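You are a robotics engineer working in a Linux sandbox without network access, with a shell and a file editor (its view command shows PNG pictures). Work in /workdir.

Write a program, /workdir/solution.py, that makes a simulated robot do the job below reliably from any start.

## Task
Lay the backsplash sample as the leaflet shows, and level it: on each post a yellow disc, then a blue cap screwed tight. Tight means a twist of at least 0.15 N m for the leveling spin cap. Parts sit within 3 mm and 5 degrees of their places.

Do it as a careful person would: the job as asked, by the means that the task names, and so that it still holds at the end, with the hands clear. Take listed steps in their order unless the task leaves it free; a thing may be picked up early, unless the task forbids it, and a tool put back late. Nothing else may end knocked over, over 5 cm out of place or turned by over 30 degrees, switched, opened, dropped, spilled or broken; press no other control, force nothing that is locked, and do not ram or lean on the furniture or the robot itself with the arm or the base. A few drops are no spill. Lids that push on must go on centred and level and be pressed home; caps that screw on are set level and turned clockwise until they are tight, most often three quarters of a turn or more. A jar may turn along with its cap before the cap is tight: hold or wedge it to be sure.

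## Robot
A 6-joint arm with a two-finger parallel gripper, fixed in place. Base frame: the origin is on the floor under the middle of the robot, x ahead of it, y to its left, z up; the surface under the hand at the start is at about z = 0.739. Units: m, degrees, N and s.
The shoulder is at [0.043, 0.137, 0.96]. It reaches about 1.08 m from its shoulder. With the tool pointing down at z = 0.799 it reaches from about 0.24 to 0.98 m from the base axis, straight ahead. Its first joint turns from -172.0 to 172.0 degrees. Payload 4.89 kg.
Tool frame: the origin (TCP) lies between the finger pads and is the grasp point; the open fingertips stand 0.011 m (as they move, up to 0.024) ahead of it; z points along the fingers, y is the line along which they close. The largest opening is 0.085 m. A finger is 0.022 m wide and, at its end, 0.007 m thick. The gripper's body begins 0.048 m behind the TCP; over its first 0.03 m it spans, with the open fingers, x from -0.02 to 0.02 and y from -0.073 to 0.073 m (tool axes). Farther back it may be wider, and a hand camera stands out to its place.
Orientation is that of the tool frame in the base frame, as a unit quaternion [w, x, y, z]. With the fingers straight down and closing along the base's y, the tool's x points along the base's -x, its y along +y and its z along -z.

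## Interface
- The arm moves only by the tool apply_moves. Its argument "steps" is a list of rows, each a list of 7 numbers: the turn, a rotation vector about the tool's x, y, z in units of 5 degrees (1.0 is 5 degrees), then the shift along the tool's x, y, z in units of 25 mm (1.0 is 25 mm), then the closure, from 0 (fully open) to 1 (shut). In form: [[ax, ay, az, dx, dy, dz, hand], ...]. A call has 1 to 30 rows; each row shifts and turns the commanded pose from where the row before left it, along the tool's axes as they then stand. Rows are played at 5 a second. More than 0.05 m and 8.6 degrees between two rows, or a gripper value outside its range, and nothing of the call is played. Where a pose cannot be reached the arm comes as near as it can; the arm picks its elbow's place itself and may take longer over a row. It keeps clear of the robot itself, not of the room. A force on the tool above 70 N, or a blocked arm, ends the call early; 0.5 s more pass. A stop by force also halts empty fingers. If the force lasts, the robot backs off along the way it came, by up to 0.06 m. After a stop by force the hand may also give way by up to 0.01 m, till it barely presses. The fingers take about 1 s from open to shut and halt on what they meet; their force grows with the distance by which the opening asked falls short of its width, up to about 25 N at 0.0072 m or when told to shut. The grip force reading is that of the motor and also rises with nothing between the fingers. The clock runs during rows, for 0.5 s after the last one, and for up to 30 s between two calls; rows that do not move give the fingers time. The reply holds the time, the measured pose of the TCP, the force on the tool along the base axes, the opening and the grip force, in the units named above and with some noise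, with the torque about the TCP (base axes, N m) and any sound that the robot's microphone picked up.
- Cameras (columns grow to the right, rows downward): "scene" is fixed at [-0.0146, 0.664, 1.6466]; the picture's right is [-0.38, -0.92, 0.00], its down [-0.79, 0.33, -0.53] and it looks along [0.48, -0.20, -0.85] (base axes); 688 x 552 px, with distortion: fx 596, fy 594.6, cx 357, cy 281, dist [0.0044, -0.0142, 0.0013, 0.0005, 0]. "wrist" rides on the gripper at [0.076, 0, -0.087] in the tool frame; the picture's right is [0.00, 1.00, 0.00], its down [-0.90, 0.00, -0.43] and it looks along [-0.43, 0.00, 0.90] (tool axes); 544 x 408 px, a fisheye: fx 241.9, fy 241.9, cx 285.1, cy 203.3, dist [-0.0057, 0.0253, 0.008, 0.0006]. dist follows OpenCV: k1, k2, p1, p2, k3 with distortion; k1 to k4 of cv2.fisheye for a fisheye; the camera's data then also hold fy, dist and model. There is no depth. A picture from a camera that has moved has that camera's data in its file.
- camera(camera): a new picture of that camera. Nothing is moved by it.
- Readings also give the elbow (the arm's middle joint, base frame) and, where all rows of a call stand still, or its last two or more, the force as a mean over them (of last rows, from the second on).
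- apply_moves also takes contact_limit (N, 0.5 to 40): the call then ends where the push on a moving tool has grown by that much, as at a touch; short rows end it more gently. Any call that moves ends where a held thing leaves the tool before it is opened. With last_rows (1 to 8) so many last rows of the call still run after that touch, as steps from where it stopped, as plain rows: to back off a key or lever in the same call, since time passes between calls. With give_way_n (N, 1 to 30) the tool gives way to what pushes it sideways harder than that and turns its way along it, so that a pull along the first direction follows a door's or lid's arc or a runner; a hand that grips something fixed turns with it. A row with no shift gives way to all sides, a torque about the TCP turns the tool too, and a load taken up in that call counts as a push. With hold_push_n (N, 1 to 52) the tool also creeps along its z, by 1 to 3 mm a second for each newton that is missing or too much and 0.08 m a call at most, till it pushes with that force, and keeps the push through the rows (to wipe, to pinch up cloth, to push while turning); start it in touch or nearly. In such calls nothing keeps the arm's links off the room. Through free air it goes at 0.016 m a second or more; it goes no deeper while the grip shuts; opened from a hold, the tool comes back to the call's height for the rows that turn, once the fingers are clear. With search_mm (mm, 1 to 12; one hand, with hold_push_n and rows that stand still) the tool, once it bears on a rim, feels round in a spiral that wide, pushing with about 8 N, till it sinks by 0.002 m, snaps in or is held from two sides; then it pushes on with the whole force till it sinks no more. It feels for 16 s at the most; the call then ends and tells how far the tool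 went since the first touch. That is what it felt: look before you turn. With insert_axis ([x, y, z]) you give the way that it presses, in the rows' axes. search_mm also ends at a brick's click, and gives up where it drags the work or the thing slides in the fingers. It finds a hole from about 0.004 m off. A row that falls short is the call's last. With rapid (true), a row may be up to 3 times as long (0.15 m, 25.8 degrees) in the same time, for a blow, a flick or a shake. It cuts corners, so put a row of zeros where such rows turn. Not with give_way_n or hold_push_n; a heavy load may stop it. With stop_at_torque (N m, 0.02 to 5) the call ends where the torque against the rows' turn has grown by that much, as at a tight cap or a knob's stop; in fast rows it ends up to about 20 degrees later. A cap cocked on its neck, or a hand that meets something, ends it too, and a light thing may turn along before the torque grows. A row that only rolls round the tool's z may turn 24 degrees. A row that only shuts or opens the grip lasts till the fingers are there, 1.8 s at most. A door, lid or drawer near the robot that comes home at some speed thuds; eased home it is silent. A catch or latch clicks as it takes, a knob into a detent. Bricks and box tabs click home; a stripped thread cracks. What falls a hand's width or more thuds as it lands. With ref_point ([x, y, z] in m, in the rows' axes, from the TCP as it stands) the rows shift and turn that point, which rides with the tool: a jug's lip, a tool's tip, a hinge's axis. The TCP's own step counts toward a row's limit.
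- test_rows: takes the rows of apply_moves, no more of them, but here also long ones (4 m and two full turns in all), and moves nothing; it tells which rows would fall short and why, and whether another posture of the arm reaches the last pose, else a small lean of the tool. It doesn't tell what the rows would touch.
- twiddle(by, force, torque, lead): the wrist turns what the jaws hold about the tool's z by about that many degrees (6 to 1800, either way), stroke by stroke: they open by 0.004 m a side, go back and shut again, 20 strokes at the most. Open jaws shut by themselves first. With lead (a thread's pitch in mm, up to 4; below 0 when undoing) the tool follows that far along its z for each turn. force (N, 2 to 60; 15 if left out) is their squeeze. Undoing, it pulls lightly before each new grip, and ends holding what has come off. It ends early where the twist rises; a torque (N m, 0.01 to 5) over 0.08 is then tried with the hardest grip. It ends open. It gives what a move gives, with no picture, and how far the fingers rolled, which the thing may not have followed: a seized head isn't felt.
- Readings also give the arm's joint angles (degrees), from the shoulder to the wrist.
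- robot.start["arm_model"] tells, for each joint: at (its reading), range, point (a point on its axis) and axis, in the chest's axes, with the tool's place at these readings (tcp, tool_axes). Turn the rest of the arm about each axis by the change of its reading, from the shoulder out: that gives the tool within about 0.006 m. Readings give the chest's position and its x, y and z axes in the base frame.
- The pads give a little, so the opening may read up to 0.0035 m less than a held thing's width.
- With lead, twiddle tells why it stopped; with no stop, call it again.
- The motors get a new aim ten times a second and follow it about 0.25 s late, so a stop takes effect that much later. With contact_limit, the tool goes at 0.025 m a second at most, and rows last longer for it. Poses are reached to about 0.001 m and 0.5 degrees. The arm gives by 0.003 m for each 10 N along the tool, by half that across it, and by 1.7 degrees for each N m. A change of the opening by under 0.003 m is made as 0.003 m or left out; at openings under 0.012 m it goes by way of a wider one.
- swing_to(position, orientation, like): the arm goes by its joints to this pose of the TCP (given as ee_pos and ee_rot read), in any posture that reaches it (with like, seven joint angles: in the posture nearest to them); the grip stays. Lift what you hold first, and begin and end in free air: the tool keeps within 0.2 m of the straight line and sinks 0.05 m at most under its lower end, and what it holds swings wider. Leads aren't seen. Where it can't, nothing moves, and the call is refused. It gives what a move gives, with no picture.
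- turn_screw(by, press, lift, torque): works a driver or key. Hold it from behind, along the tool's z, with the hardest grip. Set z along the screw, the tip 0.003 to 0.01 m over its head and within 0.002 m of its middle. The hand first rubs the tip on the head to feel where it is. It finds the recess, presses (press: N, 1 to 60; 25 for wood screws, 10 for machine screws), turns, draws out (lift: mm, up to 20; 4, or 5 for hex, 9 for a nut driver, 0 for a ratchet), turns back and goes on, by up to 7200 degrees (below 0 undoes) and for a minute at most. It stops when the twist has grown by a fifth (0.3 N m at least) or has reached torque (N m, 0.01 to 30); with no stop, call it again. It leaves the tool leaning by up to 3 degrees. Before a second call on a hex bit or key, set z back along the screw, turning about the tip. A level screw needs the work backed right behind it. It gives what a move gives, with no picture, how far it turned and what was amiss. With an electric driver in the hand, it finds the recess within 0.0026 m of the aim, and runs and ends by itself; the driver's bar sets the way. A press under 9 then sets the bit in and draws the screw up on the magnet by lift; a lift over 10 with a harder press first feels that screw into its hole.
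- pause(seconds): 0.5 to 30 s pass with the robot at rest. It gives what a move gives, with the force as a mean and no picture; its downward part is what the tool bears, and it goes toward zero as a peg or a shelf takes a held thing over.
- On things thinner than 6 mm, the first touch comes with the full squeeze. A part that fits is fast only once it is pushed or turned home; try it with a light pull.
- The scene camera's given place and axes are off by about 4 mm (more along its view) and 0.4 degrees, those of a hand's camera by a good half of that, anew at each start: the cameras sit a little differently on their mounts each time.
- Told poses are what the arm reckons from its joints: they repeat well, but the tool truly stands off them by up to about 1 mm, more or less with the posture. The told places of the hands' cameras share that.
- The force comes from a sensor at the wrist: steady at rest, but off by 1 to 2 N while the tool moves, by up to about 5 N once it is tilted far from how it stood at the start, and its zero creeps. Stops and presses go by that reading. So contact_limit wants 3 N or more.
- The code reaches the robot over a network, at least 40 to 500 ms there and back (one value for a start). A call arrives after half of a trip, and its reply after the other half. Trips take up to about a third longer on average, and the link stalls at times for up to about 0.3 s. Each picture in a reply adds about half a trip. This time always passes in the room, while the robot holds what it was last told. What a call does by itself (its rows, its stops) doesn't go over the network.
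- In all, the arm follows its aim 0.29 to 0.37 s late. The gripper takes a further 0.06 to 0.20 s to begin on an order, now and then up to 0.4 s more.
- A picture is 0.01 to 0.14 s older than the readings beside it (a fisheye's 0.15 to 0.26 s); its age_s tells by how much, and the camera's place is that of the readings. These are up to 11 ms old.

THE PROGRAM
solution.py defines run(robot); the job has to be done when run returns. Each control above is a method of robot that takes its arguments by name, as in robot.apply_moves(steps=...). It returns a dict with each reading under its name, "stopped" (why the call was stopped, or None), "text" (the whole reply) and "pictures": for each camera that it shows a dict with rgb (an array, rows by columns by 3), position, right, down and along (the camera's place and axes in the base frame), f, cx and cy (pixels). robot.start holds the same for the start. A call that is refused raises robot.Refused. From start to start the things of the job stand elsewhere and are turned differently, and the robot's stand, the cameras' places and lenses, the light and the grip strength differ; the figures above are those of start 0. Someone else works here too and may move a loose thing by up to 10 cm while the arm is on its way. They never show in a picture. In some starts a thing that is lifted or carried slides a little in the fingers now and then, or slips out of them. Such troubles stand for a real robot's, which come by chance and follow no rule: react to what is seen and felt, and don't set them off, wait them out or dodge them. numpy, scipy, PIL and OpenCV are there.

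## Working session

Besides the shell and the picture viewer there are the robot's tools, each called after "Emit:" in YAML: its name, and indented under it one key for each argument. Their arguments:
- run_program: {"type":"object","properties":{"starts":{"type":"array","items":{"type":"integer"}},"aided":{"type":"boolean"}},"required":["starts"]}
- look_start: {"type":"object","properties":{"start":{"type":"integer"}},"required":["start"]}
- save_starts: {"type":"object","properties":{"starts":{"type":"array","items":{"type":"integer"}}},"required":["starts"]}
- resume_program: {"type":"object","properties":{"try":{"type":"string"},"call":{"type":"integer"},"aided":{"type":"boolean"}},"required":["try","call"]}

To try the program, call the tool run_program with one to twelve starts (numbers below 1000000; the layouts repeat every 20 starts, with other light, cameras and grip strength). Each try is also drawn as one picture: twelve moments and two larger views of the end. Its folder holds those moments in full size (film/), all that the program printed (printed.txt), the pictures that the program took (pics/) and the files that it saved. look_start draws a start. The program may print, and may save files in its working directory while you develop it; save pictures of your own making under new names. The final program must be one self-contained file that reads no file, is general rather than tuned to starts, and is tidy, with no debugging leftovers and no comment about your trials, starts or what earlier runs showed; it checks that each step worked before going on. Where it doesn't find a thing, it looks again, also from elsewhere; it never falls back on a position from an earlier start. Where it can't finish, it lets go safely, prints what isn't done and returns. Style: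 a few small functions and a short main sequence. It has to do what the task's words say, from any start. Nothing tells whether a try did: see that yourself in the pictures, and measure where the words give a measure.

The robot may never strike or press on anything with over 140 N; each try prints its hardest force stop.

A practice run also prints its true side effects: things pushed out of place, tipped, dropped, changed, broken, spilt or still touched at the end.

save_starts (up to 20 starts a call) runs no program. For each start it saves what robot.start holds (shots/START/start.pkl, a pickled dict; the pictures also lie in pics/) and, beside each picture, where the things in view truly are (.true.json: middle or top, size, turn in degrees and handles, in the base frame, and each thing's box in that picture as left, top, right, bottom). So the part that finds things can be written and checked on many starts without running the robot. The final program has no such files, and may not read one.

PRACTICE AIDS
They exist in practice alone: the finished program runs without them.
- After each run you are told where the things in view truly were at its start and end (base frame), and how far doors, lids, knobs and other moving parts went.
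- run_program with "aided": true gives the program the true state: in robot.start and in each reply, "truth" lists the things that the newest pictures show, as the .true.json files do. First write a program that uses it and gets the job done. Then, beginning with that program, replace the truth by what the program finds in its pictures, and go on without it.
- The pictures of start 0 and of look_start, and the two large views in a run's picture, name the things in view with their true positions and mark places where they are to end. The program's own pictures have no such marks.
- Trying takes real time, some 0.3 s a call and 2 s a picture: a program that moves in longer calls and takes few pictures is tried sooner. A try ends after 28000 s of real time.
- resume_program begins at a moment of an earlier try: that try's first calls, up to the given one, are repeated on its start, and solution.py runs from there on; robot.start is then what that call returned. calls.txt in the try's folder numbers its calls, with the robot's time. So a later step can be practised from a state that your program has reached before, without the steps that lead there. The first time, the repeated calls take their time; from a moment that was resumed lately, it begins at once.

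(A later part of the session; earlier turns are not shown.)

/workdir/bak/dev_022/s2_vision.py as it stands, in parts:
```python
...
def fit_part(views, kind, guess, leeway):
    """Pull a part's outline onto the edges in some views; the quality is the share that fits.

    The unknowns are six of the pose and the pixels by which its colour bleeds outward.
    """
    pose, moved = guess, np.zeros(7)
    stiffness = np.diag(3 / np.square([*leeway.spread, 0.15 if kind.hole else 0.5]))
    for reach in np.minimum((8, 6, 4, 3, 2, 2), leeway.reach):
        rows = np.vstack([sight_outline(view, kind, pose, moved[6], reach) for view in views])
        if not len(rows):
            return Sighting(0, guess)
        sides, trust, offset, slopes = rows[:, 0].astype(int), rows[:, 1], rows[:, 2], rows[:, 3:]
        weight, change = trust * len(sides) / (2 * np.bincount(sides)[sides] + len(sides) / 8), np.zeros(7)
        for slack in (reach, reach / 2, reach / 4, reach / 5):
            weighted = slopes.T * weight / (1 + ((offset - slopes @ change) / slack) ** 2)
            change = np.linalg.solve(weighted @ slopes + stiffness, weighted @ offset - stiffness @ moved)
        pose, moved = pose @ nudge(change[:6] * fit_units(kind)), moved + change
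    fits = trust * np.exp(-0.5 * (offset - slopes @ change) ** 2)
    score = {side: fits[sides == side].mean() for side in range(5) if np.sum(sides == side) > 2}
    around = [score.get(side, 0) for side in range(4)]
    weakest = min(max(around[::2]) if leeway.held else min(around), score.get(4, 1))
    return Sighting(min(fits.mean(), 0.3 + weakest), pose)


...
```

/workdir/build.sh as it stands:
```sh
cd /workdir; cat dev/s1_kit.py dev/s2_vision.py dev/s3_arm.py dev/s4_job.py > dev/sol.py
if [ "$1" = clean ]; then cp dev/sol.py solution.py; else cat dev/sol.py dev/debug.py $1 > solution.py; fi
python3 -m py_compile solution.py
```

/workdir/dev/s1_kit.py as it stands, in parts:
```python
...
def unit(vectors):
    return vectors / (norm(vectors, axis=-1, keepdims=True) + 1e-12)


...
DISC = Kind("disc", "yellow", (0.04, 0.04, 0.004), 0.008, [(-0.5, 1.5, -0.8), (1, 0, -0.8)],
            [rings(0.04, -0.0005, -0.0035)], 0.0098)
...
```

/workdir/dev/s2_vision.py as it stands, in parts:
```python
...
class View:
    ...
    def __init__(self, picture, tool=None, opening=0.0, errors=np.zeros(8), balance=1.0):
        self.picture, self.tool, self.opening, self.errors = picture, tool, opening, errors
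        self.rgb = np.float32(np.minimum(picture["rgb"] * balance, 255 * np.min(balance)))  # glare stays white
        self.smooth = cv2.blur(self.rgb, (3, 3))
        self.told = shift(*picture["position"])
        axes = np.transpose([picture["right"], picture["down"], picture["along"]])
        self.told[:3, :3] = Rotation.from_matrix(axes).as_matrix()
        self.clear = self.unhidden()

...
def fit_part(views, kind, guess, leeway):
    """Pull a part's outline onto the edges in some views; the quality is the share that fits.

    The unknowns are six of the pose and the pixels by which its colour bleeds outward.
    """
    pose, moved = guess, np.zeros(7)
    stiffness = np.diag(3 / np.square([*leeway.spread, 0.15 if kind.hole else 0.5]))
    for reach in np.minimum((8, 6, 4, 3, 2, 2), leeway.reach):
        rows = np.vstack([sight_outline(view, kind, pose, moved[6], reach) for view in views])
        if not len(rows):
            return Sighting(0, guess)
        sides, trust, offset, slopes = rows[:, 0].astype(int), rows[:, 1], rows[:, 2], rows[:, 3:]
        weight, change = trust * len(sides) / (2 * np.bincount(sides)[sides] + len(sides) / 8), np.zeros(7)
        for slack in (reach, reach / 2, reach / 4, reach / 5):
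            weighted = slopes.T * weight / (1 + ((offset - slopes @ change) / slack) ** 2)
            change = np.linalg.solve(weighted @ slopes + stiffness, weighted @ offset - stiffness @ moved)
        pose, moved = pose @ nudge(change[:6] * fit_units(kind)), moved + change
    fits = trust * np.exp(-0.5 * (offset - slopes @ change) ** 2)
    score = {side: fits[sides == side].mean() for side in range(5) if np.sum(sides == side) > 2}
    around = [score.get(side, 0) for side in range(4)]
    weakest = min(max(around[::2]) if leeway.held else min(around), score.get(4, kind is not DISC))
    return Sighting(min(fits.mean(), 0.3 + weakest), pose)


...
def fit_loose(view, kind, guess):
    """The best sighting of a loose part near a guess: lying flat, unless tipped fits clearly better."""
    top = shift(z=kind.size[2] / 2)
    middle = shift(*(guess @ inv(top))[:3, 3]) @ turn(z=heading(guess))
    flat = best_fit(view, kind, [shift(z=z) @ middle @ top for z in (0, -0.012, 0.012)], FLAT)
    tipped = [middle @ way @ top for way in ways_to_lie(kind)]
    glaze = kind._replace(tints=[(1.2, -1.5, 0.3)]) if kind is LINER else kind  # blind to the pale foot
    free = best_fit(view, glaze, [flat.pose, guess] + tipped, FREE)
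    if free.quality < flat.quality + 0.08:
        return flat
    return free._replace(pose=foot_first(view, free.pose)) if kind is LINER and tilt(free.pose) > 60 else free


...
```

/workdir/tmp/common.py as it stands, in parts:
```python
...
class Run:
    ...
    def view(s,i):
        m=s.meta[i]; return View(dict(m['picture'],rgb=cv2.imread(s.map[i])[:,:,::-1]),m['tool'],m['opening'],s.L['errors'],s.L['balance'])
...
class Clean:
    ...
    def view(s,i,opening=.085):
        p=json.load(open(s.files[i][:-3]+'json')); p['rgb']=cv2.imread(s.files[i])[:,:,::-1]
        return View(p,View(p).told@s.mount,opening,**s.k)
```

View /workdir/tmp/a.png

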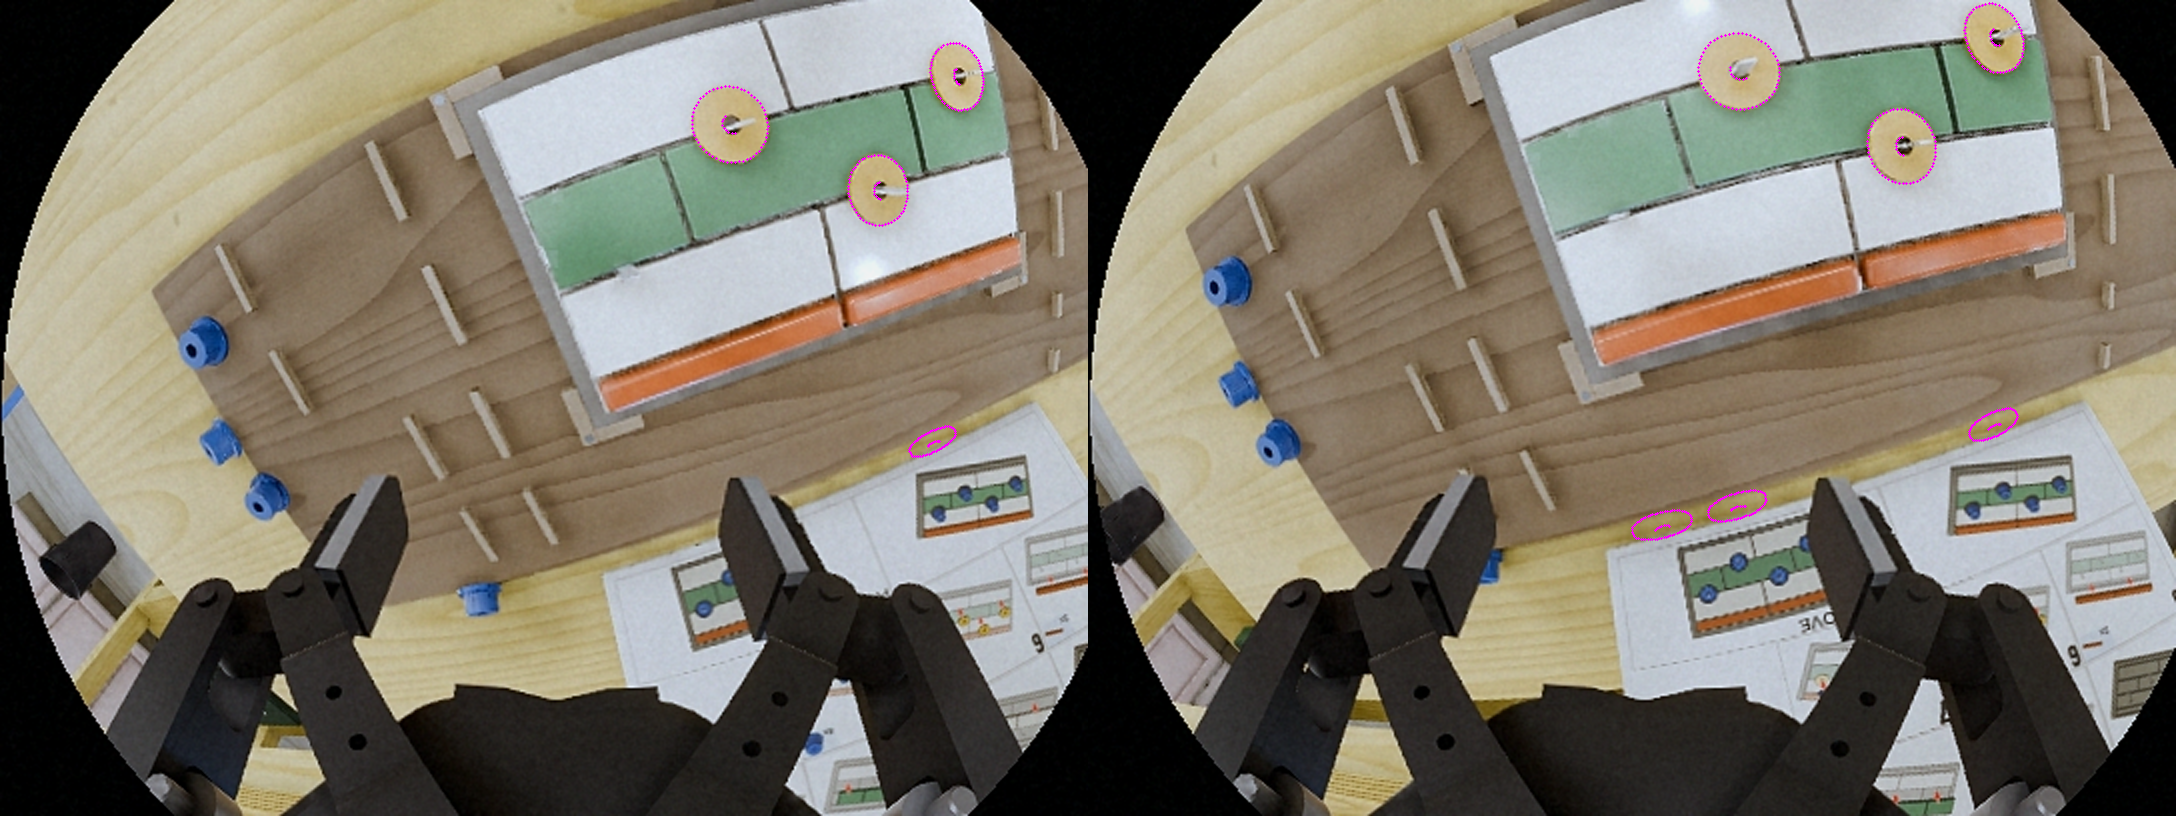

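```bash
cd /workdir && python3 - <<'E'
p='/workdir/dev/s2_vision.py'
s=open(p).read()
s=s.replace('score.get(4, kind is not DISC))','score.get(4, 1))')
s=s.replace('''    if free.quality < flat.quality + 0.08:
        return flat
''','''    streak = kind is DISC and abs(unit((inv(free.pose) @ view.pose)[:3, 3])[2]) < 0.48  # seen edge-on
    if streak or free.quality < flat.quality + 0.08:
        return flat
''')
s=s.replace('''        self.rgb = np.float32(np.minimum(picture["rgb"] * balance, 255 * np.min(balance)))  # glare stays white
''','''        glare = 255 * np.min(balance)  # what is overexposed has to stay white
        self.rgb = np.float32(np.minimum(picture["rgb"] * balance, glare))
''')
open(p,'w').write(s)
E
sh build.sh && cd tmp && time python3 ev5.py 22.41 22.39 22.31 22.32 22.35 22.36 20.10 20.13 20.14 20.15
```

```text
white tile 112 mean 0.98 low 20.13:17=0.70 | false 1 22.39:9=0.63@89,90,-6/32 22.39:8=0.52@-145,228,14/11 20.15:13=0.50@79,98,-21/26
green tile 28 mean 0.96 low  | false 2 20.10:27=0.75@270,167,-8/25 20.10:9=0.61@263,174,-17/20 22.35:10=0.56@271,86,-16/11
half tile 35 mean 0.96 low  | false 0 
liner 203 mean 0.80 low 22.31:78=0.00 22.35:50=0.00 22.36:60=0.00 22.36:63=0.00 22.36:65=0.00 22.36:67=0.00 20.10:55=0.00 20.10:107=0.00 | false 24 20.15:69=0.96@236,-203,-22/179 20.15:68=0.92@236,-203,-25/179 22.36:60=0.87@215,27,-1/162
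disc 115 mean 0.94 low 22.31:97=0.30 20.13:104=0.30 | false 0 22.41:93=0.59@-432,71,6/6 22.41:104=0.51@-146,221,-4/34 20.13:8=0.50@-515,-16,-21/4
cap 166 mean 0.93 low 22.39:115=0.00 22.36:113=0.57 22.39:111=0.65 22.39:118=0.66 | false 7 20.14:184=0.78@202,-233,-12/110 20.14:189=0.65@8,-11,11/24 20.14:186=0.64@227,-237,-29/88
real	6m37.842s
user	12m18.426s
sys	0m19.507s
```

```bash
cd /workdir && sh build.sh clean && cp solution.py bak/clean_v2.py && mkdir -p bak/dev_023 && cp dev/*.py bak/dev_023/ && grep -c '' solution.py && grep -n -i -E 'truth|pickle|open\(' solution.py
```

```text
1137
```

Emit:
run_program:
  starts: [110,111,112,113,114,115,116,117,118,119,120,121]
  aided: false

```text
start 110: the program ran to its end; ended at 1148 s after 499 calls; force stops 0; side effects: none; picture: runs/023_start110/film.png
truly, at the start (base frame, m): slim white tile middle [0.207, 0.567, 0.761], turned -50.0 degrees; slim white tile middle [0.57, 0.14, 0.761], turned -50.0 degrees; green half tile middle [0.672, 0.267, 0.761], turned -50.0 degrees; slim green tile middle [0.268, 0.618, 0.761], turned -50.0 degrees; green half tile middle [0.733, 0.318, 0.761], turned -50.0 degrees; slim white tile middle [0.329, 0.67, 0.761], turned -50.0 degrees; slim white tile middle [0.63, 0.192, 0.761], turned -50.0 degrees; brown liner tile middle [0.378, 0.712, 0.763], turned -50.0 degrees; brown liner tile middle [0.416, 0.745, 0.763], turned -50.0 degrees; glaze shield disc middle [0.137, 0.672, 0.758], turned -50.0 degrees; glaze shield disc middle [0.194, 0.72, 0.758], turned -50.0 degrees; glaze shield disc middle [0.251, 0.769, 0.758], turned -50.0 degrees; glaze shield disc middle [0.309, 0.817, 0.758], turned -50.0 degrees; leveling spin cap middle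 [0.674, 0.016, 0.754], turned -166.0 degrees; leveling spin cap middle [0.744, 0.107, 0.759], turned 37.0 degrees; leveling spin cap middle [0.871, 0.204, 0.759], turned 20.0 degrees
truly, at the end (base frame, m): slim white tile middle [0.352, 0.423, 0.765], turned -50.0 degrees; slim white tile middle [0.451, 0.306, 0.765], turned -50.0 degrees; green half tile middle [0.368, 0.486, 0.765], turned -49.0 degrees; slim green tile middle [0.442, 0.399, 0.765], turned -50.0 degrees; green half tile middle [0.516, 0.312, 0.765], turned -50.0 degrees; slim white tile middle [0.433, 0.492, 0.765], turned -50.0 degrees; slim white tile middle [0.532, 0.375, 0.765], turned -50.0 degrees; brown liner tile middle [0.462, 0.516, 0.767], turned -50.0 degrees; brown liner tile middle [0.561, 0.4, 0.767], turned -50.0 degrees; glaze shield disc middle [0.346, 0.469, 0.772], turned -55.0 degrees; glaze shield disc middle [0.437, 0.445, 0.772], turned -55.0 degrees; glaze shield disc middle [0.446, 0.353, 0.772], turned -38.0 degrees; glaze shield disc middle [0.537, 0.328, 0.772], turned -39.0 degrees; leveling spin cap middle [0.437, 0.445, 0.785], turned -69.0 degrees; leveling spin cap middle [0.347, 0.47, 0.785], turned 102.0 degrees; leveling spin cap middle [0.446, 0.353, 0.785], turned 84.0 degrees
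Trying again: a cap is not where it was seen
The sample is laid and its caps are tight.

start 111: the program ran to its end; ended at 1058 s after 512 calls; force stops 1, the hardest at 70 N; side effects: none; picture: runs/023_start111/film.png
truly, at the start (base frame, m): slim white tile middle [0.226, 0.607, 0.761], turned -40.0 degrees; slim white tile middle [0.656, 0.248, 0.761], turned -40.0 degrees; green half tile middle [0.735, 0.39, 0.761], turned -40.0 degrees; slim green tile middle [0.277, 0.669, 0.761], turned -40.0 degrees; green half tile middle [0.787, 0.452, 0.761], turned -40.0 degrees; slim white tile middle [0.329, 0.73, 0.761], turned -40.0 degrees; slim white tile middle [0.707, 0.31, 0.761], turned -40.0 degrees; brown liner tile middle [0.37, 0.78, 0.764], turned -40.0 degrees; brown liner tile middle [0.402, 0.818, 0.764], turned -40.0 degrees; glaze shield disc middle [0.14, 0.699, 0.758], turned -40.0 degrees; glaze shield disc middle [0.188, 0.756, 0.758], turned -40.0 degrees; glaze shield disc middle [0.236, 0.814, 0.758], turned -40.0 degrees; glaze shield disc middle [0.284, 0.871, 0.758], turned -40.0 degrees; leveling spin cap middle [0.726, 0.109, 0.747], turned 40.0 degrees; leveling spin cap middle [0.832, 0.211, 0.755], turned 159.0 degrees; leveling spin cap middle [0.873, 0.371, 0.759], turned 132.0 degrees
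truly, at the end (base frame, m): slim white tile middle [0.393, 0.49, 0.765], turned -40.0 degrees; slim white tile middle [0.511, 0.392, 0.765], turned -40.0 degrees; green half tile middle [0.398, 0.555, 0.765], turned -40.0 degrees; slim green tile middle [0.486, 0.482, 0.765], turned -40.0 degrees; green half tile middle [0.574, 0.408, 0.765], turned -40.0 degrees; slim white tile middle [0.461, 0.571, 0.765], turned -40.0 degrees; slim white tile middle [0.579, 0.473, 0.765], turned -40.0 degrees; brown liner tile middle [0.485, 0.6, 0.768], turned -40.0 degrees; brown liner tile middle [0.603, 0.502, 0.768], turned -40.0 degrees; glaze shield disc middle [0.381, 0.535, 0.772], turned -34.0 degrees; glaze shield disc middle [0.473, 0.526, 0.772], turned -34.0 degrees; glaze shield disc middle [0.499, 0.438, 0.772], turned -34.0 degrees; glaze shield disc middle [0.59, 0.428, 0.772], turned -22.0 degrees; leveling spin cap middle [0.498, 0.437, 0.785], turned 114.0 degrees; leveling spin cap middle [0.474, 0.526, 0.785], turned -118.0 degrees; leveling spin cap middle [0.381, 0.535, 0.785], turned -168.0 degrees
Trying again: a part slipped out of the fingers
Trying again: a cap needs a straighter grip
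The sample is laid and its caps are tight.

start 112: the program ran to its end; ended at 1012 s after 500 calls; force stops 0; side effects: none; picture: runs/023_start112/film.png
truly, at the start (base frame, m): slim white tile middle [0.251, 0.525, 0.767], turned -43.0 degrees; slim white tile middle [0.663, 0.146, 0.767], turned -43.0 degrees; green half tile middle [0.749, 0.284, 0.767], turned -43.0 degrees; slim green tile middle [0.305, 0.584, 0.767], turned -43.0 degrees; green half tile middle [0.804, 0.343, 0.767], turned -43.0 degrees; slim white tile middle [0.359, 0.643, 0.767], turned -43.0 degrees; slim white tile middle [0.717, 0.205, 0.767], turned -43.0 degrees; brown liner tile middle [0.404, 0.691, 0.769], turned -43.0 degrees; brown liner tile middle [0.437, 0.727, 0.769], turned -43.0 degrees; glaze shield disc middle [0.169, 0.621, 0.764], turned -43.0 degrees; glaze shield disc middle [0.22, 0.676, 0.764], turned -43.0 degrees; glaze shield disc middle [0.271, 0.731, 0.764], turned -43.0 degrees; glaze shield disc middle [0.322, 0.786, 0.764], turned -43.0 degrees; leveling spin cap middle [0.707, 0.027, 0.753], turned -49.0 degrees; leveling spin cap middle [0.836, 0.119, 0.765], turned 85.0 degrees; leveling spin cap middle [0.817, 0.235, 0.765], turned -120.0 degrees
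truly, at the end (base frame, m): slim white tile middle [0.412, 0.4, 0.771], turned -43.0 degrees; slim white tile middle [0.524, 0.296, 0.771], turned -43.0 degrees; green half tile middle [0.42, 0.465, 0.771], turned -43.0 degrees; slim green tile middle [0.505, 0.387, 0.771], turned -43.0 degrees; green half tile middle [0.589, 0.31, 0.771], turned -43.0 degrees; slim white tile middle [0.484, 0.478, 0.771], turned -43.0 degrees; slim white tile middle [0.597, 0.374, 0.771], turned -43.0 degrees; brown liner tile middle [0.51, 0.506, 0.773], turned -43.0 degrees; brown liner tile middle [0.623, 0.402, 0.773], turned -43.0 degrees; glaze shield disc middle [0.401, 0.446, 0.778], turned -40.0 degrees; glaze shield disc middle [0.494, 0.432, 0.778], turned -26.0 degrees; glaze shield disc middle [0.514, 0.342, 0.778], turned -29.0 degrees; glaze shield disc middle [0.606, 0.329, 0.778], turned -30.0 degrees; leveling spin cap middle [0.494, 0.432, 0.791], turned 39.0 degrees; leveling spin cap middle [0.514, 0.342, 0.791], turned 155.0 degrees; leveling spin cap middle [0.402, 0.446, 0.791], turned -62.0 degrees
Trying again: a part slipped out of the fingers
The sample is laid and its caps are tight.

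start 113: the program ran to its end; ended at 951 s after 492 calls; force stops 0; side effects: none; picture: runs/023_start113/film.png
truly, at the start (base frame, m): slim white tile middle [0.214, 0.575, 0.768], turned -45.0 degrees; slim white tile middle [0.613, 0.182, 0.768], turned -45.0 degrees; green half tile middle [0.704, 0.317, 0.768], turned -45.0 degrees; slim green tile middle [0.271, 0.632, 0.768], turned -45.0 degrees; green half tile middle [0.76, 0.374, 0.768], turned -45.0 degrees; slim white tile middle [0.327, 0.689, 0.768], turned -45.0 degrees; slim white tile middle [0.669, 0.239, 0.768], turned -45.0 degrees; brown liner tile middle [0.372, 0.736, 0.771], turned -45.0 degrees; brown liner tile middle [0.407, 0.771, 0.771], turned -45.0 degrees; glaze shield disc middle [0.136, 0.674, 0.765], turned -45.0 degrees; glaze shield disc middle [0.189, 0.727, 0.765], turned -45.0 degrees; glaze shield disc middle [0.241, 0.781, 0.765], turned -45.0 degrees; glaze shield disc middle [0.294, 0.834, 0.765], turned -45.0 degrees; leveling spin cap middle [0.63, 0.052, 0.754], turned 137.0 degrees; leveling spin cap middle [0.845, 0.232, 0.766], turned 63.0 degrees; leveling spin cap middle [0.881, 0.33, 0.766], turned 40.0 degrees
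truly, at the end (base frame, m): slim white tile middle [0.371, 0.445, 0.772], turned -45.0 degrees; slim white tile middle [0.48, 0.338, 0.772], turned -45.0 degrees; green half tile middle [0.381, 0.509, 0.772], turned -44.0 degrees; slim green tile middle [0.463, 0.43, 0.772], turned -44.0 degrees; green half tile middle [0.545, 0.349, 0.772], turned -44.0 degrees; slim white tile middle [0.446, 0.521, 0.772], turned -44.0 degrees; slim white tile middle [0.555, 0.413, 0.772], turned -45.0 degrees; brown liner tile middle [0.472, 0.548, 0.775], turned -44.0 degrees; brown liner tile middle [0.581, 0.441, 0.775], turned -45.0 degrees; glaze shield disc middle [0.362, 0.492, 0.779], turned -45.0 degrees; glaze shield disc middle [0.454, 0.475, 0.779], turned -45.0 degrees; glaze shield disc middle [0.472, 0.384, 0.779], turned -45.0 degrees; glaze shield disc middle [0.563, 0.367, 0.779], turned -30.0 degrees; leveling spin cap middle [0.471, 0.384, 0.792], turned -138.0 degrees; leveling spin cap middle [0.564, 0.368, 0.792], turned 118.0 degrees; leveling spin cap middle [0.454, 0.475, 0.792], turned 95.0 degrees
The sample is laid and its caps are tight.

start 114: the program ran to its end; ended at 1127 s after 511 calls; force stops 0; side effects: none; picture: runs/023_start114/film.png
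truly, at the start (base frame, m): slim white tile middle [0.298, 0.589, 0.769], turned -51.0 degrees; slim white tile middle [0.652, 0.155, 0.769], turned -51.0 degrees; green half tile middle [0.757, 0.279, 0.769], turned -51.0 degrees; slim green tile middle [0.36, 0.64, 0.769], turned -51.0 degrees; green half tile middle [0.819, 0.33, 0.769], turned -51.0 degrees; slim white tile middle [0.422, 0.69, 0.769], turned -51.0 degrees; slim white tile middle [0.714, 0.206, 0.769], turned -51.0 degrees; brown liner tile middle [0.473, 0.731, 0.772], turned -51.0 degrees; brown liner tile middle [0.511, 0.763, 0.772], turned -51.0 degrees; glaze shield disc middle [0.231, 0.695, 0.766], turned -51.0 degrees; glaze shield disc middle [0.289, 0.743, 0.766], turned -51.0 degrees; glaze shield disc middle [0.347, 0.79, 0.766], turned -51.0 degrees; glaze shield disc middle [0.405, 0.838, 0.766], turned -51.0 degrees; leveling spin cap middle [0.708, 0.058, 0.767], turned 27.0 degrees; leveling spin cap middle [0.801, 0.115, 0.767], turned -51.0 degrees; leveling spin cap middle [0.871, 0.185, 0.767], turned -143.0 degrees
truly, at the end (base frame, m): slim white tile middle [0.44, 0.442, 0.773], turned -51.0 degrees; slim white tile middle [0.536, 0.324, 0.773], turned -51.0 degrees; green half tile middle [0.457, 0.505, 0.773], turned -51.0 degrees; slim green tile middle [0.53, 0.417, 0.773], turned -51.0 degrees; green half tile middle [0.602, 0.328, 0.773], turned -51.0 degrees; slim white tile middle [0.522, 0.509, 0.773], turned -51.0 degrees; slim white tile middle [0.619, 0.391, 0.773], turned -51.0 degrees; brown liner tile middle [0.551, 0.533, 0.776], turned -51.0 degrees; brown liner tile middle [0.648, 0.415, 0.776], turned -51.0 degrees; glaze shield disc middle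 [0.437, 0.489, 0.78], turned -41.0 degrees; glaze shield disc middle [0.526, 0.463, 0.78], turned -40.0 degrees; glaze shield disc middle [0.533, 0.371, 0.78], turned -41.0 degrees; glaze shield disc middle [0.622, 0.344, 0.78], turned -42.0 degrees; leveling spin cap middle [0.436, 0.489, 0.793], turned 89.0 degrees; leveling spin cap middle [0.526, 0.463, 0.793], turned -9.0 degrees; leveling spin cap middle [0.533, 0.371, 0.793], turned -79.0 degrees
Trying again: a part slipped out of the fingers
Trying again: a part slipped out of the fingers
The sample is laid and its caps are tight.

start 115: the program ran to its end; ended at 1001 s after 521 calls; force stops 0; side effects: none; picture: runs/023_start115/film.png
truly, at the start (base frame, m): slim white tile middle [0.269, 0.58, 0.768], turned -50.0 degrees; slim white tile middle [0.626, 0.148, 0.768], turned -50.0 degrees; green half tile middle [0.73, 0.273, 0.768], turned -50.0 degrees; slim green tile middle [0.331, 0.631, 0.768], turned -50.0 degrees; green half tile middle [0.792, 0.324, 0.768], turned -50.0 degrees; slim white tile middle [0.393, 0.682, 0.768], turned -50.0 degrees; slim white tile middle [0.687, 0.199, 0.768], turned -50.0 degrees; brown liner tile middle [0.443, 0.723, 0.771], turned -50.0 degrees; brown liner tile middle [0.481, 0.755, 0.771], turned -50.0 degrees; glaze shield disc middle [0.201, 0.686, 0.765], turned -50.0 degrees; glaze shield disc middle [0.259, 0.733, 0.765], turned -50.0 degrees; glaze shield disc middle [0.317, 0.781, 0.765], turned -50.0 degrees; glaze shield disc middle [0.375, 0.829, 0.765], turned -50.0 degrees; leveling spin cap middle [0.608, 0.026, 0.754], turned 140.0 degrees; leveling spin cap middle [0.799, 0.223, 0.766], turned -120.0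 degrees; leveling spin cap middle [0.89, 0.232, 0.766], turned 161.0 degrees
truly, at the end (base frame, m): slim white tile middle [0.412, 0.434, 0.772], turned -51.0 degrees; slim white tile middle [0.51, 0.316, 0.772], turned -50.0 degrees; green half tile middle [0.428, 0.497, 0.772], turned -50.0 degrees; slim green tile middle [0.502, 0.409, 0.772], turned -51.0 degrees; green half tile middle [0.575, 0.32, 0.772], turned -50.0 degrees; slim white tile middle [0.494, 0.501, 0.772], turned -51.0 degrees; slim white tile middle [0.591, 0.383, 0.772], turned -50.0 degrees; brown liner tile middle [0.523, 0.526, 0.775], turned -50.0 degrees; brown liner tile middle [0.62, 0.407, 0.775], turned -50.0 degrees; glaze shield disc middle [0.408, 0.48, 0.779], turned -57.0 degrees; glaze shield disc middle [0.498, 0.455, 0.779], turned -40.0 degrees; glaze shield disc middle [0.506, 0.362, 0.779], turned -40.0 degrees; glaze shield disc middle [0.595, 0.336, 0.779], turned -40.0 degrees; leveling spin cap middle [0.595, 0.337, 0.792], turned -141.0 degrees; leveling spin cap middle [0.408, 0.48, 0.792], turned -56.0 degrees; leveling spin cap middle [0.498, 0.455, 0.792], turned -135.0 degrees
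Trying again: a cap needs a straighter grip
The sample is laid and its caps are tight.

start 116: the program ran to its end; ended at 1468 s after 778 calls; force stops 0; side effects: none; picture: runs/023_start116/film.png
truly, at the start (base frame, m): slim white tile middle [0.127, 0.568, 0.771], turned -40.0 degrees; slim white tile middle [0.556, 0.207, 0.771], turned -40.0 degrees; green half tile middle [0.636, 0.349, 0.771], turned -40.0 degrees; slim green tile middle [0.179, 0.629, 0.771], turned -40.0 degrees; green half tile middle [0.687, 0.41, 0.771], turned -40.0 degrees; slim white tile middle [0.23, 0.69, 0.771], turned -40.0 degrees; slim white tile middle [0.607, 0.269, 0.771], turned -40.0 degrees; brown liner tile middle [0.272, 0.74, 0.773], turned -40.0 degrees; brown liner tile middle [0.305, 0.778, 0.773], turned -40.0 degrees; glaze shield disc middle [0.041, 0.66, 0.768], turned -40.0 degrees; glaze shield disc middle [0.09, 0.717, 0.768], turned -40.0 degrees; glaze shield disc middle [0.138, 0.775, 0.768], turned -40.0 degrees; glaze shield disc middle [0.186, 0.832, 0.768], turned -40.0 degrees; leveling spin cap middle [0.624, 0.083, 0.763], turned 161.0 degrees; leveling spin cap middle [0.812, 0.389, 0.765], turned -18.0 degrees; leveling spin cap middle [0.708, 0.288, 0.769], turned -131.0 degrees
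truly, at the end (base frame, m): slim white tile middle [0.294, 0.45, 0.775], turned -40.0 degrees; slim white tile middle [0.412, 0.352, 0.775], turned -40.0 degrees; green half tile middle [0.299, 0.515, 0.775], turned -41.0 degrees; slim green tile middle [0.387, 0.442, 0.775], turned -40.0 degrees; green half tile middle [0.475, 0.368, 0.775], turned -40.0 degrees; slim white tile middle [0.362, 0.531, 0.775], turned -40.0 degrees; slim white tile middle [0.479, 0.433, 0.775], turned -40.0 degrees; brown liner tile middle [0.386, 0.561, 0.777], turned -40.0 degrees; brown liner tile middle [0.504, 0.463, 0.777], turned -40.0 degrees; glaze shield disc middle [0.282, 0.494, 0.782], turned -36.0 degrees; glaze shield disc middle [0.374, 0.486, 0.782], turned -36.0 degrees; glaze shield disc middle [0.4, 0.397, 0.782], turned -35.0 degrees; glaze shield disc middle [0.492, 0.388, 0.781], turned -34.0 degrees; leveling spin cap middle [0.399, 0.397, 0.794], turned 162.0 degrees; leveling spin cap middle [0.375, 0.486, 0.795], turned 123.0 degrees; leveling spin cap middle [0.282, 0.495, 0.794], turned -72.0 degrees
Trying again: a part slipped out of the fingers
Trying again: something is in the fingers' way at a half tile
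Trying again: something is in the fingers' way at a half tile
Trying again: something is in the fingers' way at a half tile
Trying again: something is in the fingers' way at a half tile
Trying again: a part slipped out of the fingers
Trying again: the fingers missed a liner
Trying again: something is in the fingers' way at a liner
Trying again: something is in the fingers' way at a liner
Trying again: something is in the fingers' way at a liner
Trying again: something is in the fingers' way at a liner
Trying again: something is in the fingers' way at a liner
Trying again: something is in the fingers' way at a liner
Trying again: something is in the fingers' way at a liner
Trying again: something is in the fingers' way at a liner
Trying again: a part slipped out of the fingers
Trying again: a cap needs a straighter grip
The sample is laid and its caps are tight.

start 117: the program ran to its end; ended at 1073 s after 550 calls; force stops 0; side effects: none; picture: runs/023_start117/film.png
truly, at the start (base frame, m): slim white tile middle [0.114, 0.583, 0.763], turned -38.0 degrees; slim white tile middle [0.554, 0.236, 0.763], turned -38.0 degrees; green half tile middle [0.63, 0.38, 0.763], turned -38.0 degrees; slim green tile middle [0.164, 0.646, 0.763], turned -38.0 degrees; green half tile middle [0.679, 0.443, 0.763], turned -38.0 degrees; slim white tile middle [0.213, 0.708, 0.763], turned -38.0 degrees; slim white tile middle [0.604, 0.299, 0.763], turned -38.0 degrees; brown liner tile middle [0.254, 0.759, 0.766], turned -38.0 degrees; brown liner tile middle [0.285, 0.799, 0.766], turned -38.0 degrees; glaze shield disc middle [0.026, 0.672, 0.76], turned -38.0 degrees; glaze shield disc middle [0.072, 0.731, 0.76], turned -38.0 degrees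; glaze shield disc middle [0.118, 0.79, 0.76], turned -38.0 degrees; glaze shield disc middle [0.165, 0.849, 0.76], turned -38.0 degrees; leveling spin cap middle [0.592, 0.123, 0.749], turned -159.0 degrees; leveling spin cap middle [0.752, 0.283, 0.761], turned -9.0 degrees; leveling spin cap middle [0.798, 0.432, 0.757], turned 62.0 degrees
truly, at the end (base frame, m): slim white tile middle [0.285, 0.47, 0.767], turned -38.0 degrees; slim white tile middle [0.405, 0.375, 0.767], turned -38.0 degrees; green half tile middle [0.288, 0.535, 0.767], turned -38.0 degrees; slim green tile middle [0.378, 0.465, 0.767], turned -38.0 degrees; green half tile middle [0.468, 0.393, 0.767], turned -38.0 degrees; slim white tile middle [0.351, 0.554, 0.767], turned -38.0 degrees; slim white tile middle [0.47, 0.459, 0.767], turned -38.0 degrees; brown liner tile middle [0.374, 0.583, 0.77], turned -38.0 degrees; brown liner tile middle [0.494, 0.488, 0.77], turned -38.0 degrees; glaze shield disc middle [0.271, 0.514, 0.774], turned -29.0 degrees; glaze shield disc middle [0.365, 0.508, 0.774], turned -28.0 degrees; glaze shield disc middle [0.392, 0.42, 0.774], turned -31.0 degrees; glaze shield disc middle [0.484, 0.414, 0.774], turned -32.0 degrees; leveling spin cap middle [0.271, 0.515, 0.787], turned -88.0 degrees; leveling spin cap middle [0.391, 0.42, 0.787], turned 55.0 degrees; leveling spin cap middle [0.485, 0.414, 0.787], turned -105.0 degrees
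Trying again: a cap needs a straighter grip
The sample is laid and its caps are tight.

start 118: the program ran to its end; ended at 983 s after 529 calls; force stops 0; side effects: none; picture: runs/023_start118/film.png
truly, at the start (base frame, m): slim white tile middle [0.238, 0.601, 0.775], turned -51.0 degrees; slim white tile middle [0.587, 0.163, 0.775], turned -51.0 degrees; green half tile middle [0.694, 0.286, 0.775], turned -51.0 degrees; slim green tile middle [0.301, 0.65, 0.775], turned -51.0 degrees; green half tile middle [0.756, 0.336, 0.775], turned -51.0 degrees; slim white tile middle [0.363, 0.7, 0.775], turned -51.0 degrees; slim white tile middle [0.65, 0.213, 0.775], turned -51.0 degrees; brown liner tile middle [0.414, 0.741, 0.777], turned -51.0 degrees; brown liner tile middle [0.453, 0.772, 0.777], turned -51.0 degrees; glaze shield disc middle [0.172, 0.708, 0.772], turned -51.0 degrees; glaze shield disc middle [0.23, 0.754, 0.772], turned -51.0 degrees; glaze shield disc middle [0.289, 0.801, 0.772], turned -51.0 degrees; glaze shield disc middle [0.348, 0.848, 0.772], turned -51.0 degrees; leveling spin cap middle [0.568, 0.058, 0.761], turned 3.0 degrees; leveling spin cap middle [0.735, 0.121, 0.773], turned -51.0 degrees; leveling spin cap middle [0.757, 0.202, 0.773], turned 84.0 degrees
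truly, at the end (base frame, m): slim white tile middle [0.556, 0.399, 0.779], turned -52.0 degrees; slim white tile middle [0.473, 0.332, 0.779], turned -52.0 degrees; green half tile middle [0.396, 0.515, 0.779], turned -52.0 degrees; slim green tile middle [0.467, 0.426, 0.779], turned -52.0 degrees; green half tile middle [0.539, 0.336, 0.779], turned -52.0 degrees; slim white tile middle [0.378, 0.453, 0.779], turned -51.0 degrees; slim white tile middle [0.461, 0.518, 0.779], turned -52.0 degrees; brown liner tile middle [0.491, 0.542, 0.781], turned -51.0 degrees; brown liner tile middle [0.586, 0.423, 0.781], turned -51.0 degrees; glaze shield disc middle [0.374, 0.499, 0.786], turned -61.0 degrees; glaze shield disc middle [0.464, 0.472, 0.786], turned -61.0 degrees; glaze shield disc middle [0.47, 0.379, 0.786], turned -40.0 degrees; glaze shield disc middle [0.559, 0.352, 0.786], turned -42.0 degrees; leveling spin cap middle [0.56, 0.352, 0.798], turned 80.0 degrees; leveling spin cap middle [0.464, 0.472, 0.799], turned 13.0 degrees; leveling spin cap middle [0.375, 0.499, 0.798], turned 146.0 degrees
The sample is laid and its caps are tight.

start 119: the program ran to its end; ended at 1093 s after 576 calls; force stops 0; side effects: none; picture: runs/023_start119/film.png
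truly, at the start (base frame, m): slim white tile middle [0.131, 0.566, 0.763], turned -39.0 degrees; slim white tile middle [0.569, 0.217, 0.763], turned -39.0 degrees; green half tile middle [0.645, 0.361, 0.763], turned -39.0 degrees; slim green tile middle [0.181, 0.628, 0.763], turned -39.0 degrees; green half tile middle [0.695, 0.424, 0.763], turned -39.0 degrees; slim white tile middle [0.23, 0.691, 0.763], turned -39.0 degrees; slim white tile middle [0.619, 0.28, 0.763], turned -39.0 degrees; brown liner tile middle [0.271, 0.742, 0.766], turned -39.0 degrees; brown liner tile middle [0.302, 0.781, 0.766], turned -39.0 degrees; glaze shield disc middle [0.042, 0.655, 0.76], turned -39.0 degrees; glaze shield disc middle [0.089, 0.714, 0.76], turned -39.0 degrees; glaze shield disc middle [0.136, 0.773, 0.76], turned -39.0 degrees; glaze shield disc middle [0.182, 0.831, 0.76], turned -39.0 degrees; leveling spin cap middle [0.608, 0.104, 0.749], turned -136.0 degrees; leveling spin cap middle [0.744, 0.177, 0.756], turned -23.0 degrees; leveling spin cap middle [0.849, 0.311, 0.757], turned 64.0 degrees
truly, at the end (base frame, m): slim white tile middle [0.301, 0.453, 0.767], turned -39.0 degrees; slim white tile middle [0.42, 0.357, 0.767], turned -39.0 degrees; green half tile middle [0.304, 0.518, 0.767], turned -39.0 degrees; slim green tile middle [0.393, 0.446, 0.767], turned -39.0 degrees; green half tile middle [0.483, 0.375, 0.767], turned -38.0 degrees; slim white tile middle [0.367, 0.536, 0.767], turned -38.0 degrees; slim white tile middle [0.486, 0.441, 0.767], turned -39.0 degrees; brown liner tile middle [0.39, 0.566, 0.77], turned -38.0 degrees; brown liner tile middle [0.51, 0.47, 0.77], turned -39.0 degrees; glaze shield disc middle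 [0.287, 0.497, 0.774], turned -32.0 degrees; glaze shield disc middle [0.381, 0.491, 0.774], turned -32.0 degrees; glaze shield disc middle [0.406, 0.401, 0.774], turned -31.0 degrees; glaze shield disc middle [0.499, 0.395, 0.774], turned -31.0 degrees; leveling spin cap middle [0.287, 0.497, 0.787], turned -58.0 degrees; leveling spin cap middle [0.407, 0.402, 0.787], turned 33.0 degrees; leveling spin cap middle [0.5, 0.395, 0.787], turned -53.0 degrees
Trying again: a cap needs a straighter grip
Trying again: a part slipped out of the fingers
Trying again: a part slipped out of the fingers
Trying again: a cap needs a straighter grip
Trying again: the fingers missed a cap
The sample is laid and its caps are tight.

start 120: the program ran to its end; ended at 947 s after 494 calls; force stops 0; side effects: none; picture: runs/023_start120/film.png
truly, at the start (base frame, m): slim white tile middle [0.312, 0.521, 0.769], turned -52.0 degrees; slim white tile middle [0.658, 0.08, 0.769], turned -52.0 degrees; green half tile middle [0.765, 0.203, 0.769], turned -52.0 degrees; slim green tile middle [0.375, 0.57, 0.769], turned -52.0 degrees; green half tile middle [0.828, 0.252, 0.769], turned -52.0 degrees; slim white tile middle [0.438, 0.62, 0.769], turned -52.0 degrees; slim white tile middle [0.721, 0.13, 0.769], turned -52.0 degrees; brown liner tile middle [0.489, 0.66, 0.772], turned -52.0 degrees; brown liner tile middle [0.528, 0.691, 0.772], turned -52.0 degrees; glaze shield disc middle [0.247, 0.628, 0.766], turned -52.0 degrees; glaze shield disc middle [0.306, 0.675, 0.766], turned -52.0 degrees; glaze shield disc middle [0.365, 0.721, 0.766], turned -52.0 degrees; glaze shield disc middle [0.424, 0.767, 0.766], turned -52.0 degrees; leveling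 spin cap middle [0.746, -0.029, 0.767], turned 134.0 degrees; leveling spin cap middle [0.916, 0.116, 0.767], turned -36.0 degrees; leveling spin cap middle [0.901, 0.209, 0.767], turned -12.0 degrees
truly, at the end (base frame, m): slim white tile middle [0.451, 0.372, 0.773], turned -52.0 degrees; slim white tile middle [0.546, 0.251, 0.773], turned -52.0 degrees; green half tile middle [0.469, 0.435, 0.773], turned -52.0 degrees; slim green tile middle [0.54, 0.344, 0.773], turned -52.0 degrees; green half tile middle [0.61, 0.254, 0.773], turned -52.0 degrees; slim white tile middle [0.535, 0.437, 0.773], turned -52.0 degrees; slim white tile middle [0.629, 0.316, 0.773], turned -52.0 degrees; brown liner tile middle [0.564, 0.46, 0.776], turned -52.0 degrees; brown liner tile middle [0.659, 0.34, 0.776], turned -52.0 degrees; glaze shield disc middle [0.447, 0.417, 0.78], turned -42.0 degrees; glaze shield disc middle [0.537, 0.39, 0.78], turned -42.0 degrees; glaze shield disc middle [0.542, 0.298, 0.78], turned -42.0 degrees; glaze shield disc middle [0.631, 0.27, 0.78], turned -37.0 degrees; leveling spin cap middle [0.632, 0.27, 0.793], turned -148.0 degrees; leveling spin cap middle [0.542, 0.298, 0.793], turned 21.0 degrees; leveling spin cap middle [0.537, 0.39, 0.793], turned 49.0 degrees
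Trying again: the fingers missed a cap
The sample is laid and its caps are tight.

start 121: the program ran to its end; ended at 1086 s after 537 calls; force stops 0; side effects: none; picture: runs/023_start121/film.png
truly, at the start (base frame, m): slim white tile middle [0.339, 0.47, 0.775], turned -50.0 degrees; slim white tile middle [0.698, 0.039, 0.775], turned -50.0 degrees; green half tile middle [0.801, 0.164, 0.775], turned -50.0 degrees; slim green tile middle [0.401, 0.521, 0.775], turned -50.0 degrees; green half tile middle [0.863, 0.216, 0.775], turned -50.0 degrees; slim white tile middle [0.462, 0.572, 0.775], turned -50.0 degrees; slim white tile middle [0.759, 0.09, 0.775], turned -50.0 degrees; brown liner tile middle [0.512, 0.613, 0.777], turned -50.0 degrees; brown liner tile middle [0.551, 0.645, 0.777], turned -50.0 degrees; glaze shield disc middle [0.271, 0.575, 0.772], turned -50.0 degrees; glaze shield disc middle [0.329, 0.623, 0.772], turned -50.0 degrees; glaze shield disc middle [0.386, 0.671, 0.772], turned -50.0 degrees; glaze shield disc middle [0.444, 0.719, 0.772], turned -50.0 degrees; leveling spin cap middle [0.791, -0.034, 0.773], turned -21.0 degrees; leveling spin cap middle [0.949, 0.212, 0.769], turned -132.0 degrees; leveling spin cap middle [0.909, 0.021, 0.773], turned 162.0 degrees
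truly, at the end (base frame, m): slim white tile middle [0.482, 0.324, 0.779], turned -50.0 degrees; slim white tile middle [0.58, 0.207, 0.779], turned -50.0 degrees; green half tile middle [0.498, 0.388, 0.779], turned -50.0 degrees; slim green tile middle [0.572, 0.3, 0.779], turned -50.0 degrees; green half tile middle [0.646, 0.211, 0.779], turned -50.0 degrees; slim white tile middle [0.564, 0.392, 0.779], turned -50.0 degrees; slim white tile middle [0.662, 0.274, 0.779], turned -50.0 degrees; brown liner tile middle [0.593, 0.417, 0.781], turned -50.0 degrees; brown liner tile middle [0.691, 0.299, 0.781], turned -50.0 degrees; glaze shield disc middle [0.477, 0.37, 0.786], turned -39.0 degrees; glaze shield disc middle [0.568, 0.346, 0.786], turned -39.0 degrees; glaze shield disc middle [0.576, 0.253, 0.786], turned -39.0 degrees; glaze shield disc middle [0.667, 0.228, 0.786], turned -36.0 degrees; leveling spin cap middle [0.478, 0.371, 0.799], turned 56.0 degrees; leveling spin cap middle [0.666, 0.228, 0.799], turned 45.0 degrees; leveling spin cap middle [0.568, 0.346, 0.799], turned -133.0 degrees
Trying again: a cap needs a straighter grip
The sample is laid and its caps are tight.
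```

```bash
cd /workdir && ls runs/023_start111 runs/023_start111/film && grep -n -i -E 'stop|force|left' runs/023_start111/calls.txt | grep -v -i 'contact_limit' | head; head -c 600 runs/023_start111/calls.txt; cat runs/023_start111/printed.txt
```

```text
runs/023_start111:
calls.txt
film
film.png
pics
printed.txt
solution.py

runs/023_start111/film:
00_0s.png
01_35s.png
02_86s.png
03_124s.png
04_175s.png
05_248s.png
06_346s.png
07_483s.png
08_668s.png
09_780s.png
10_917s.png
11_1058s.png
1 0.1 s camera
2 0.5 s camera
3 6.5 s apply_moves
4 6.7 s camera
5 9.6 s apply_moves
6 10.8 s pause
7 11.0 s camera
8 12.9 s apply_moves
9 14.1 s pause
10 14.3 s camera
11 16.3 s apply_moves
12 17.5 s pause
13 17.7 s camera
14 21.3 s apply_moves
15 22.5 s pause
16 22.7 s camera
17 24.6 s apply_moves
18 25.9 s pause
19 26.1 s camera
20 30.2 s apply_moves
21 31.4 s pause
22 31.6 s camera
23 35.2 s apply_moves
24 35.4 s camera
25 48.7 s apply_moves
26 48.9 s camera
27 62.8 s apply_moves
28 63.0 s camera
29 66.4 s apply_moves
30 68.2 s apply_moves
31 70.0 s apply_moves
32 71.3 s apply_moves
33 73.Trying again: a part slipped out of the fingers
Trying again: a cap needs a straighter grip
The sample is laid and its caps are tight.
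```

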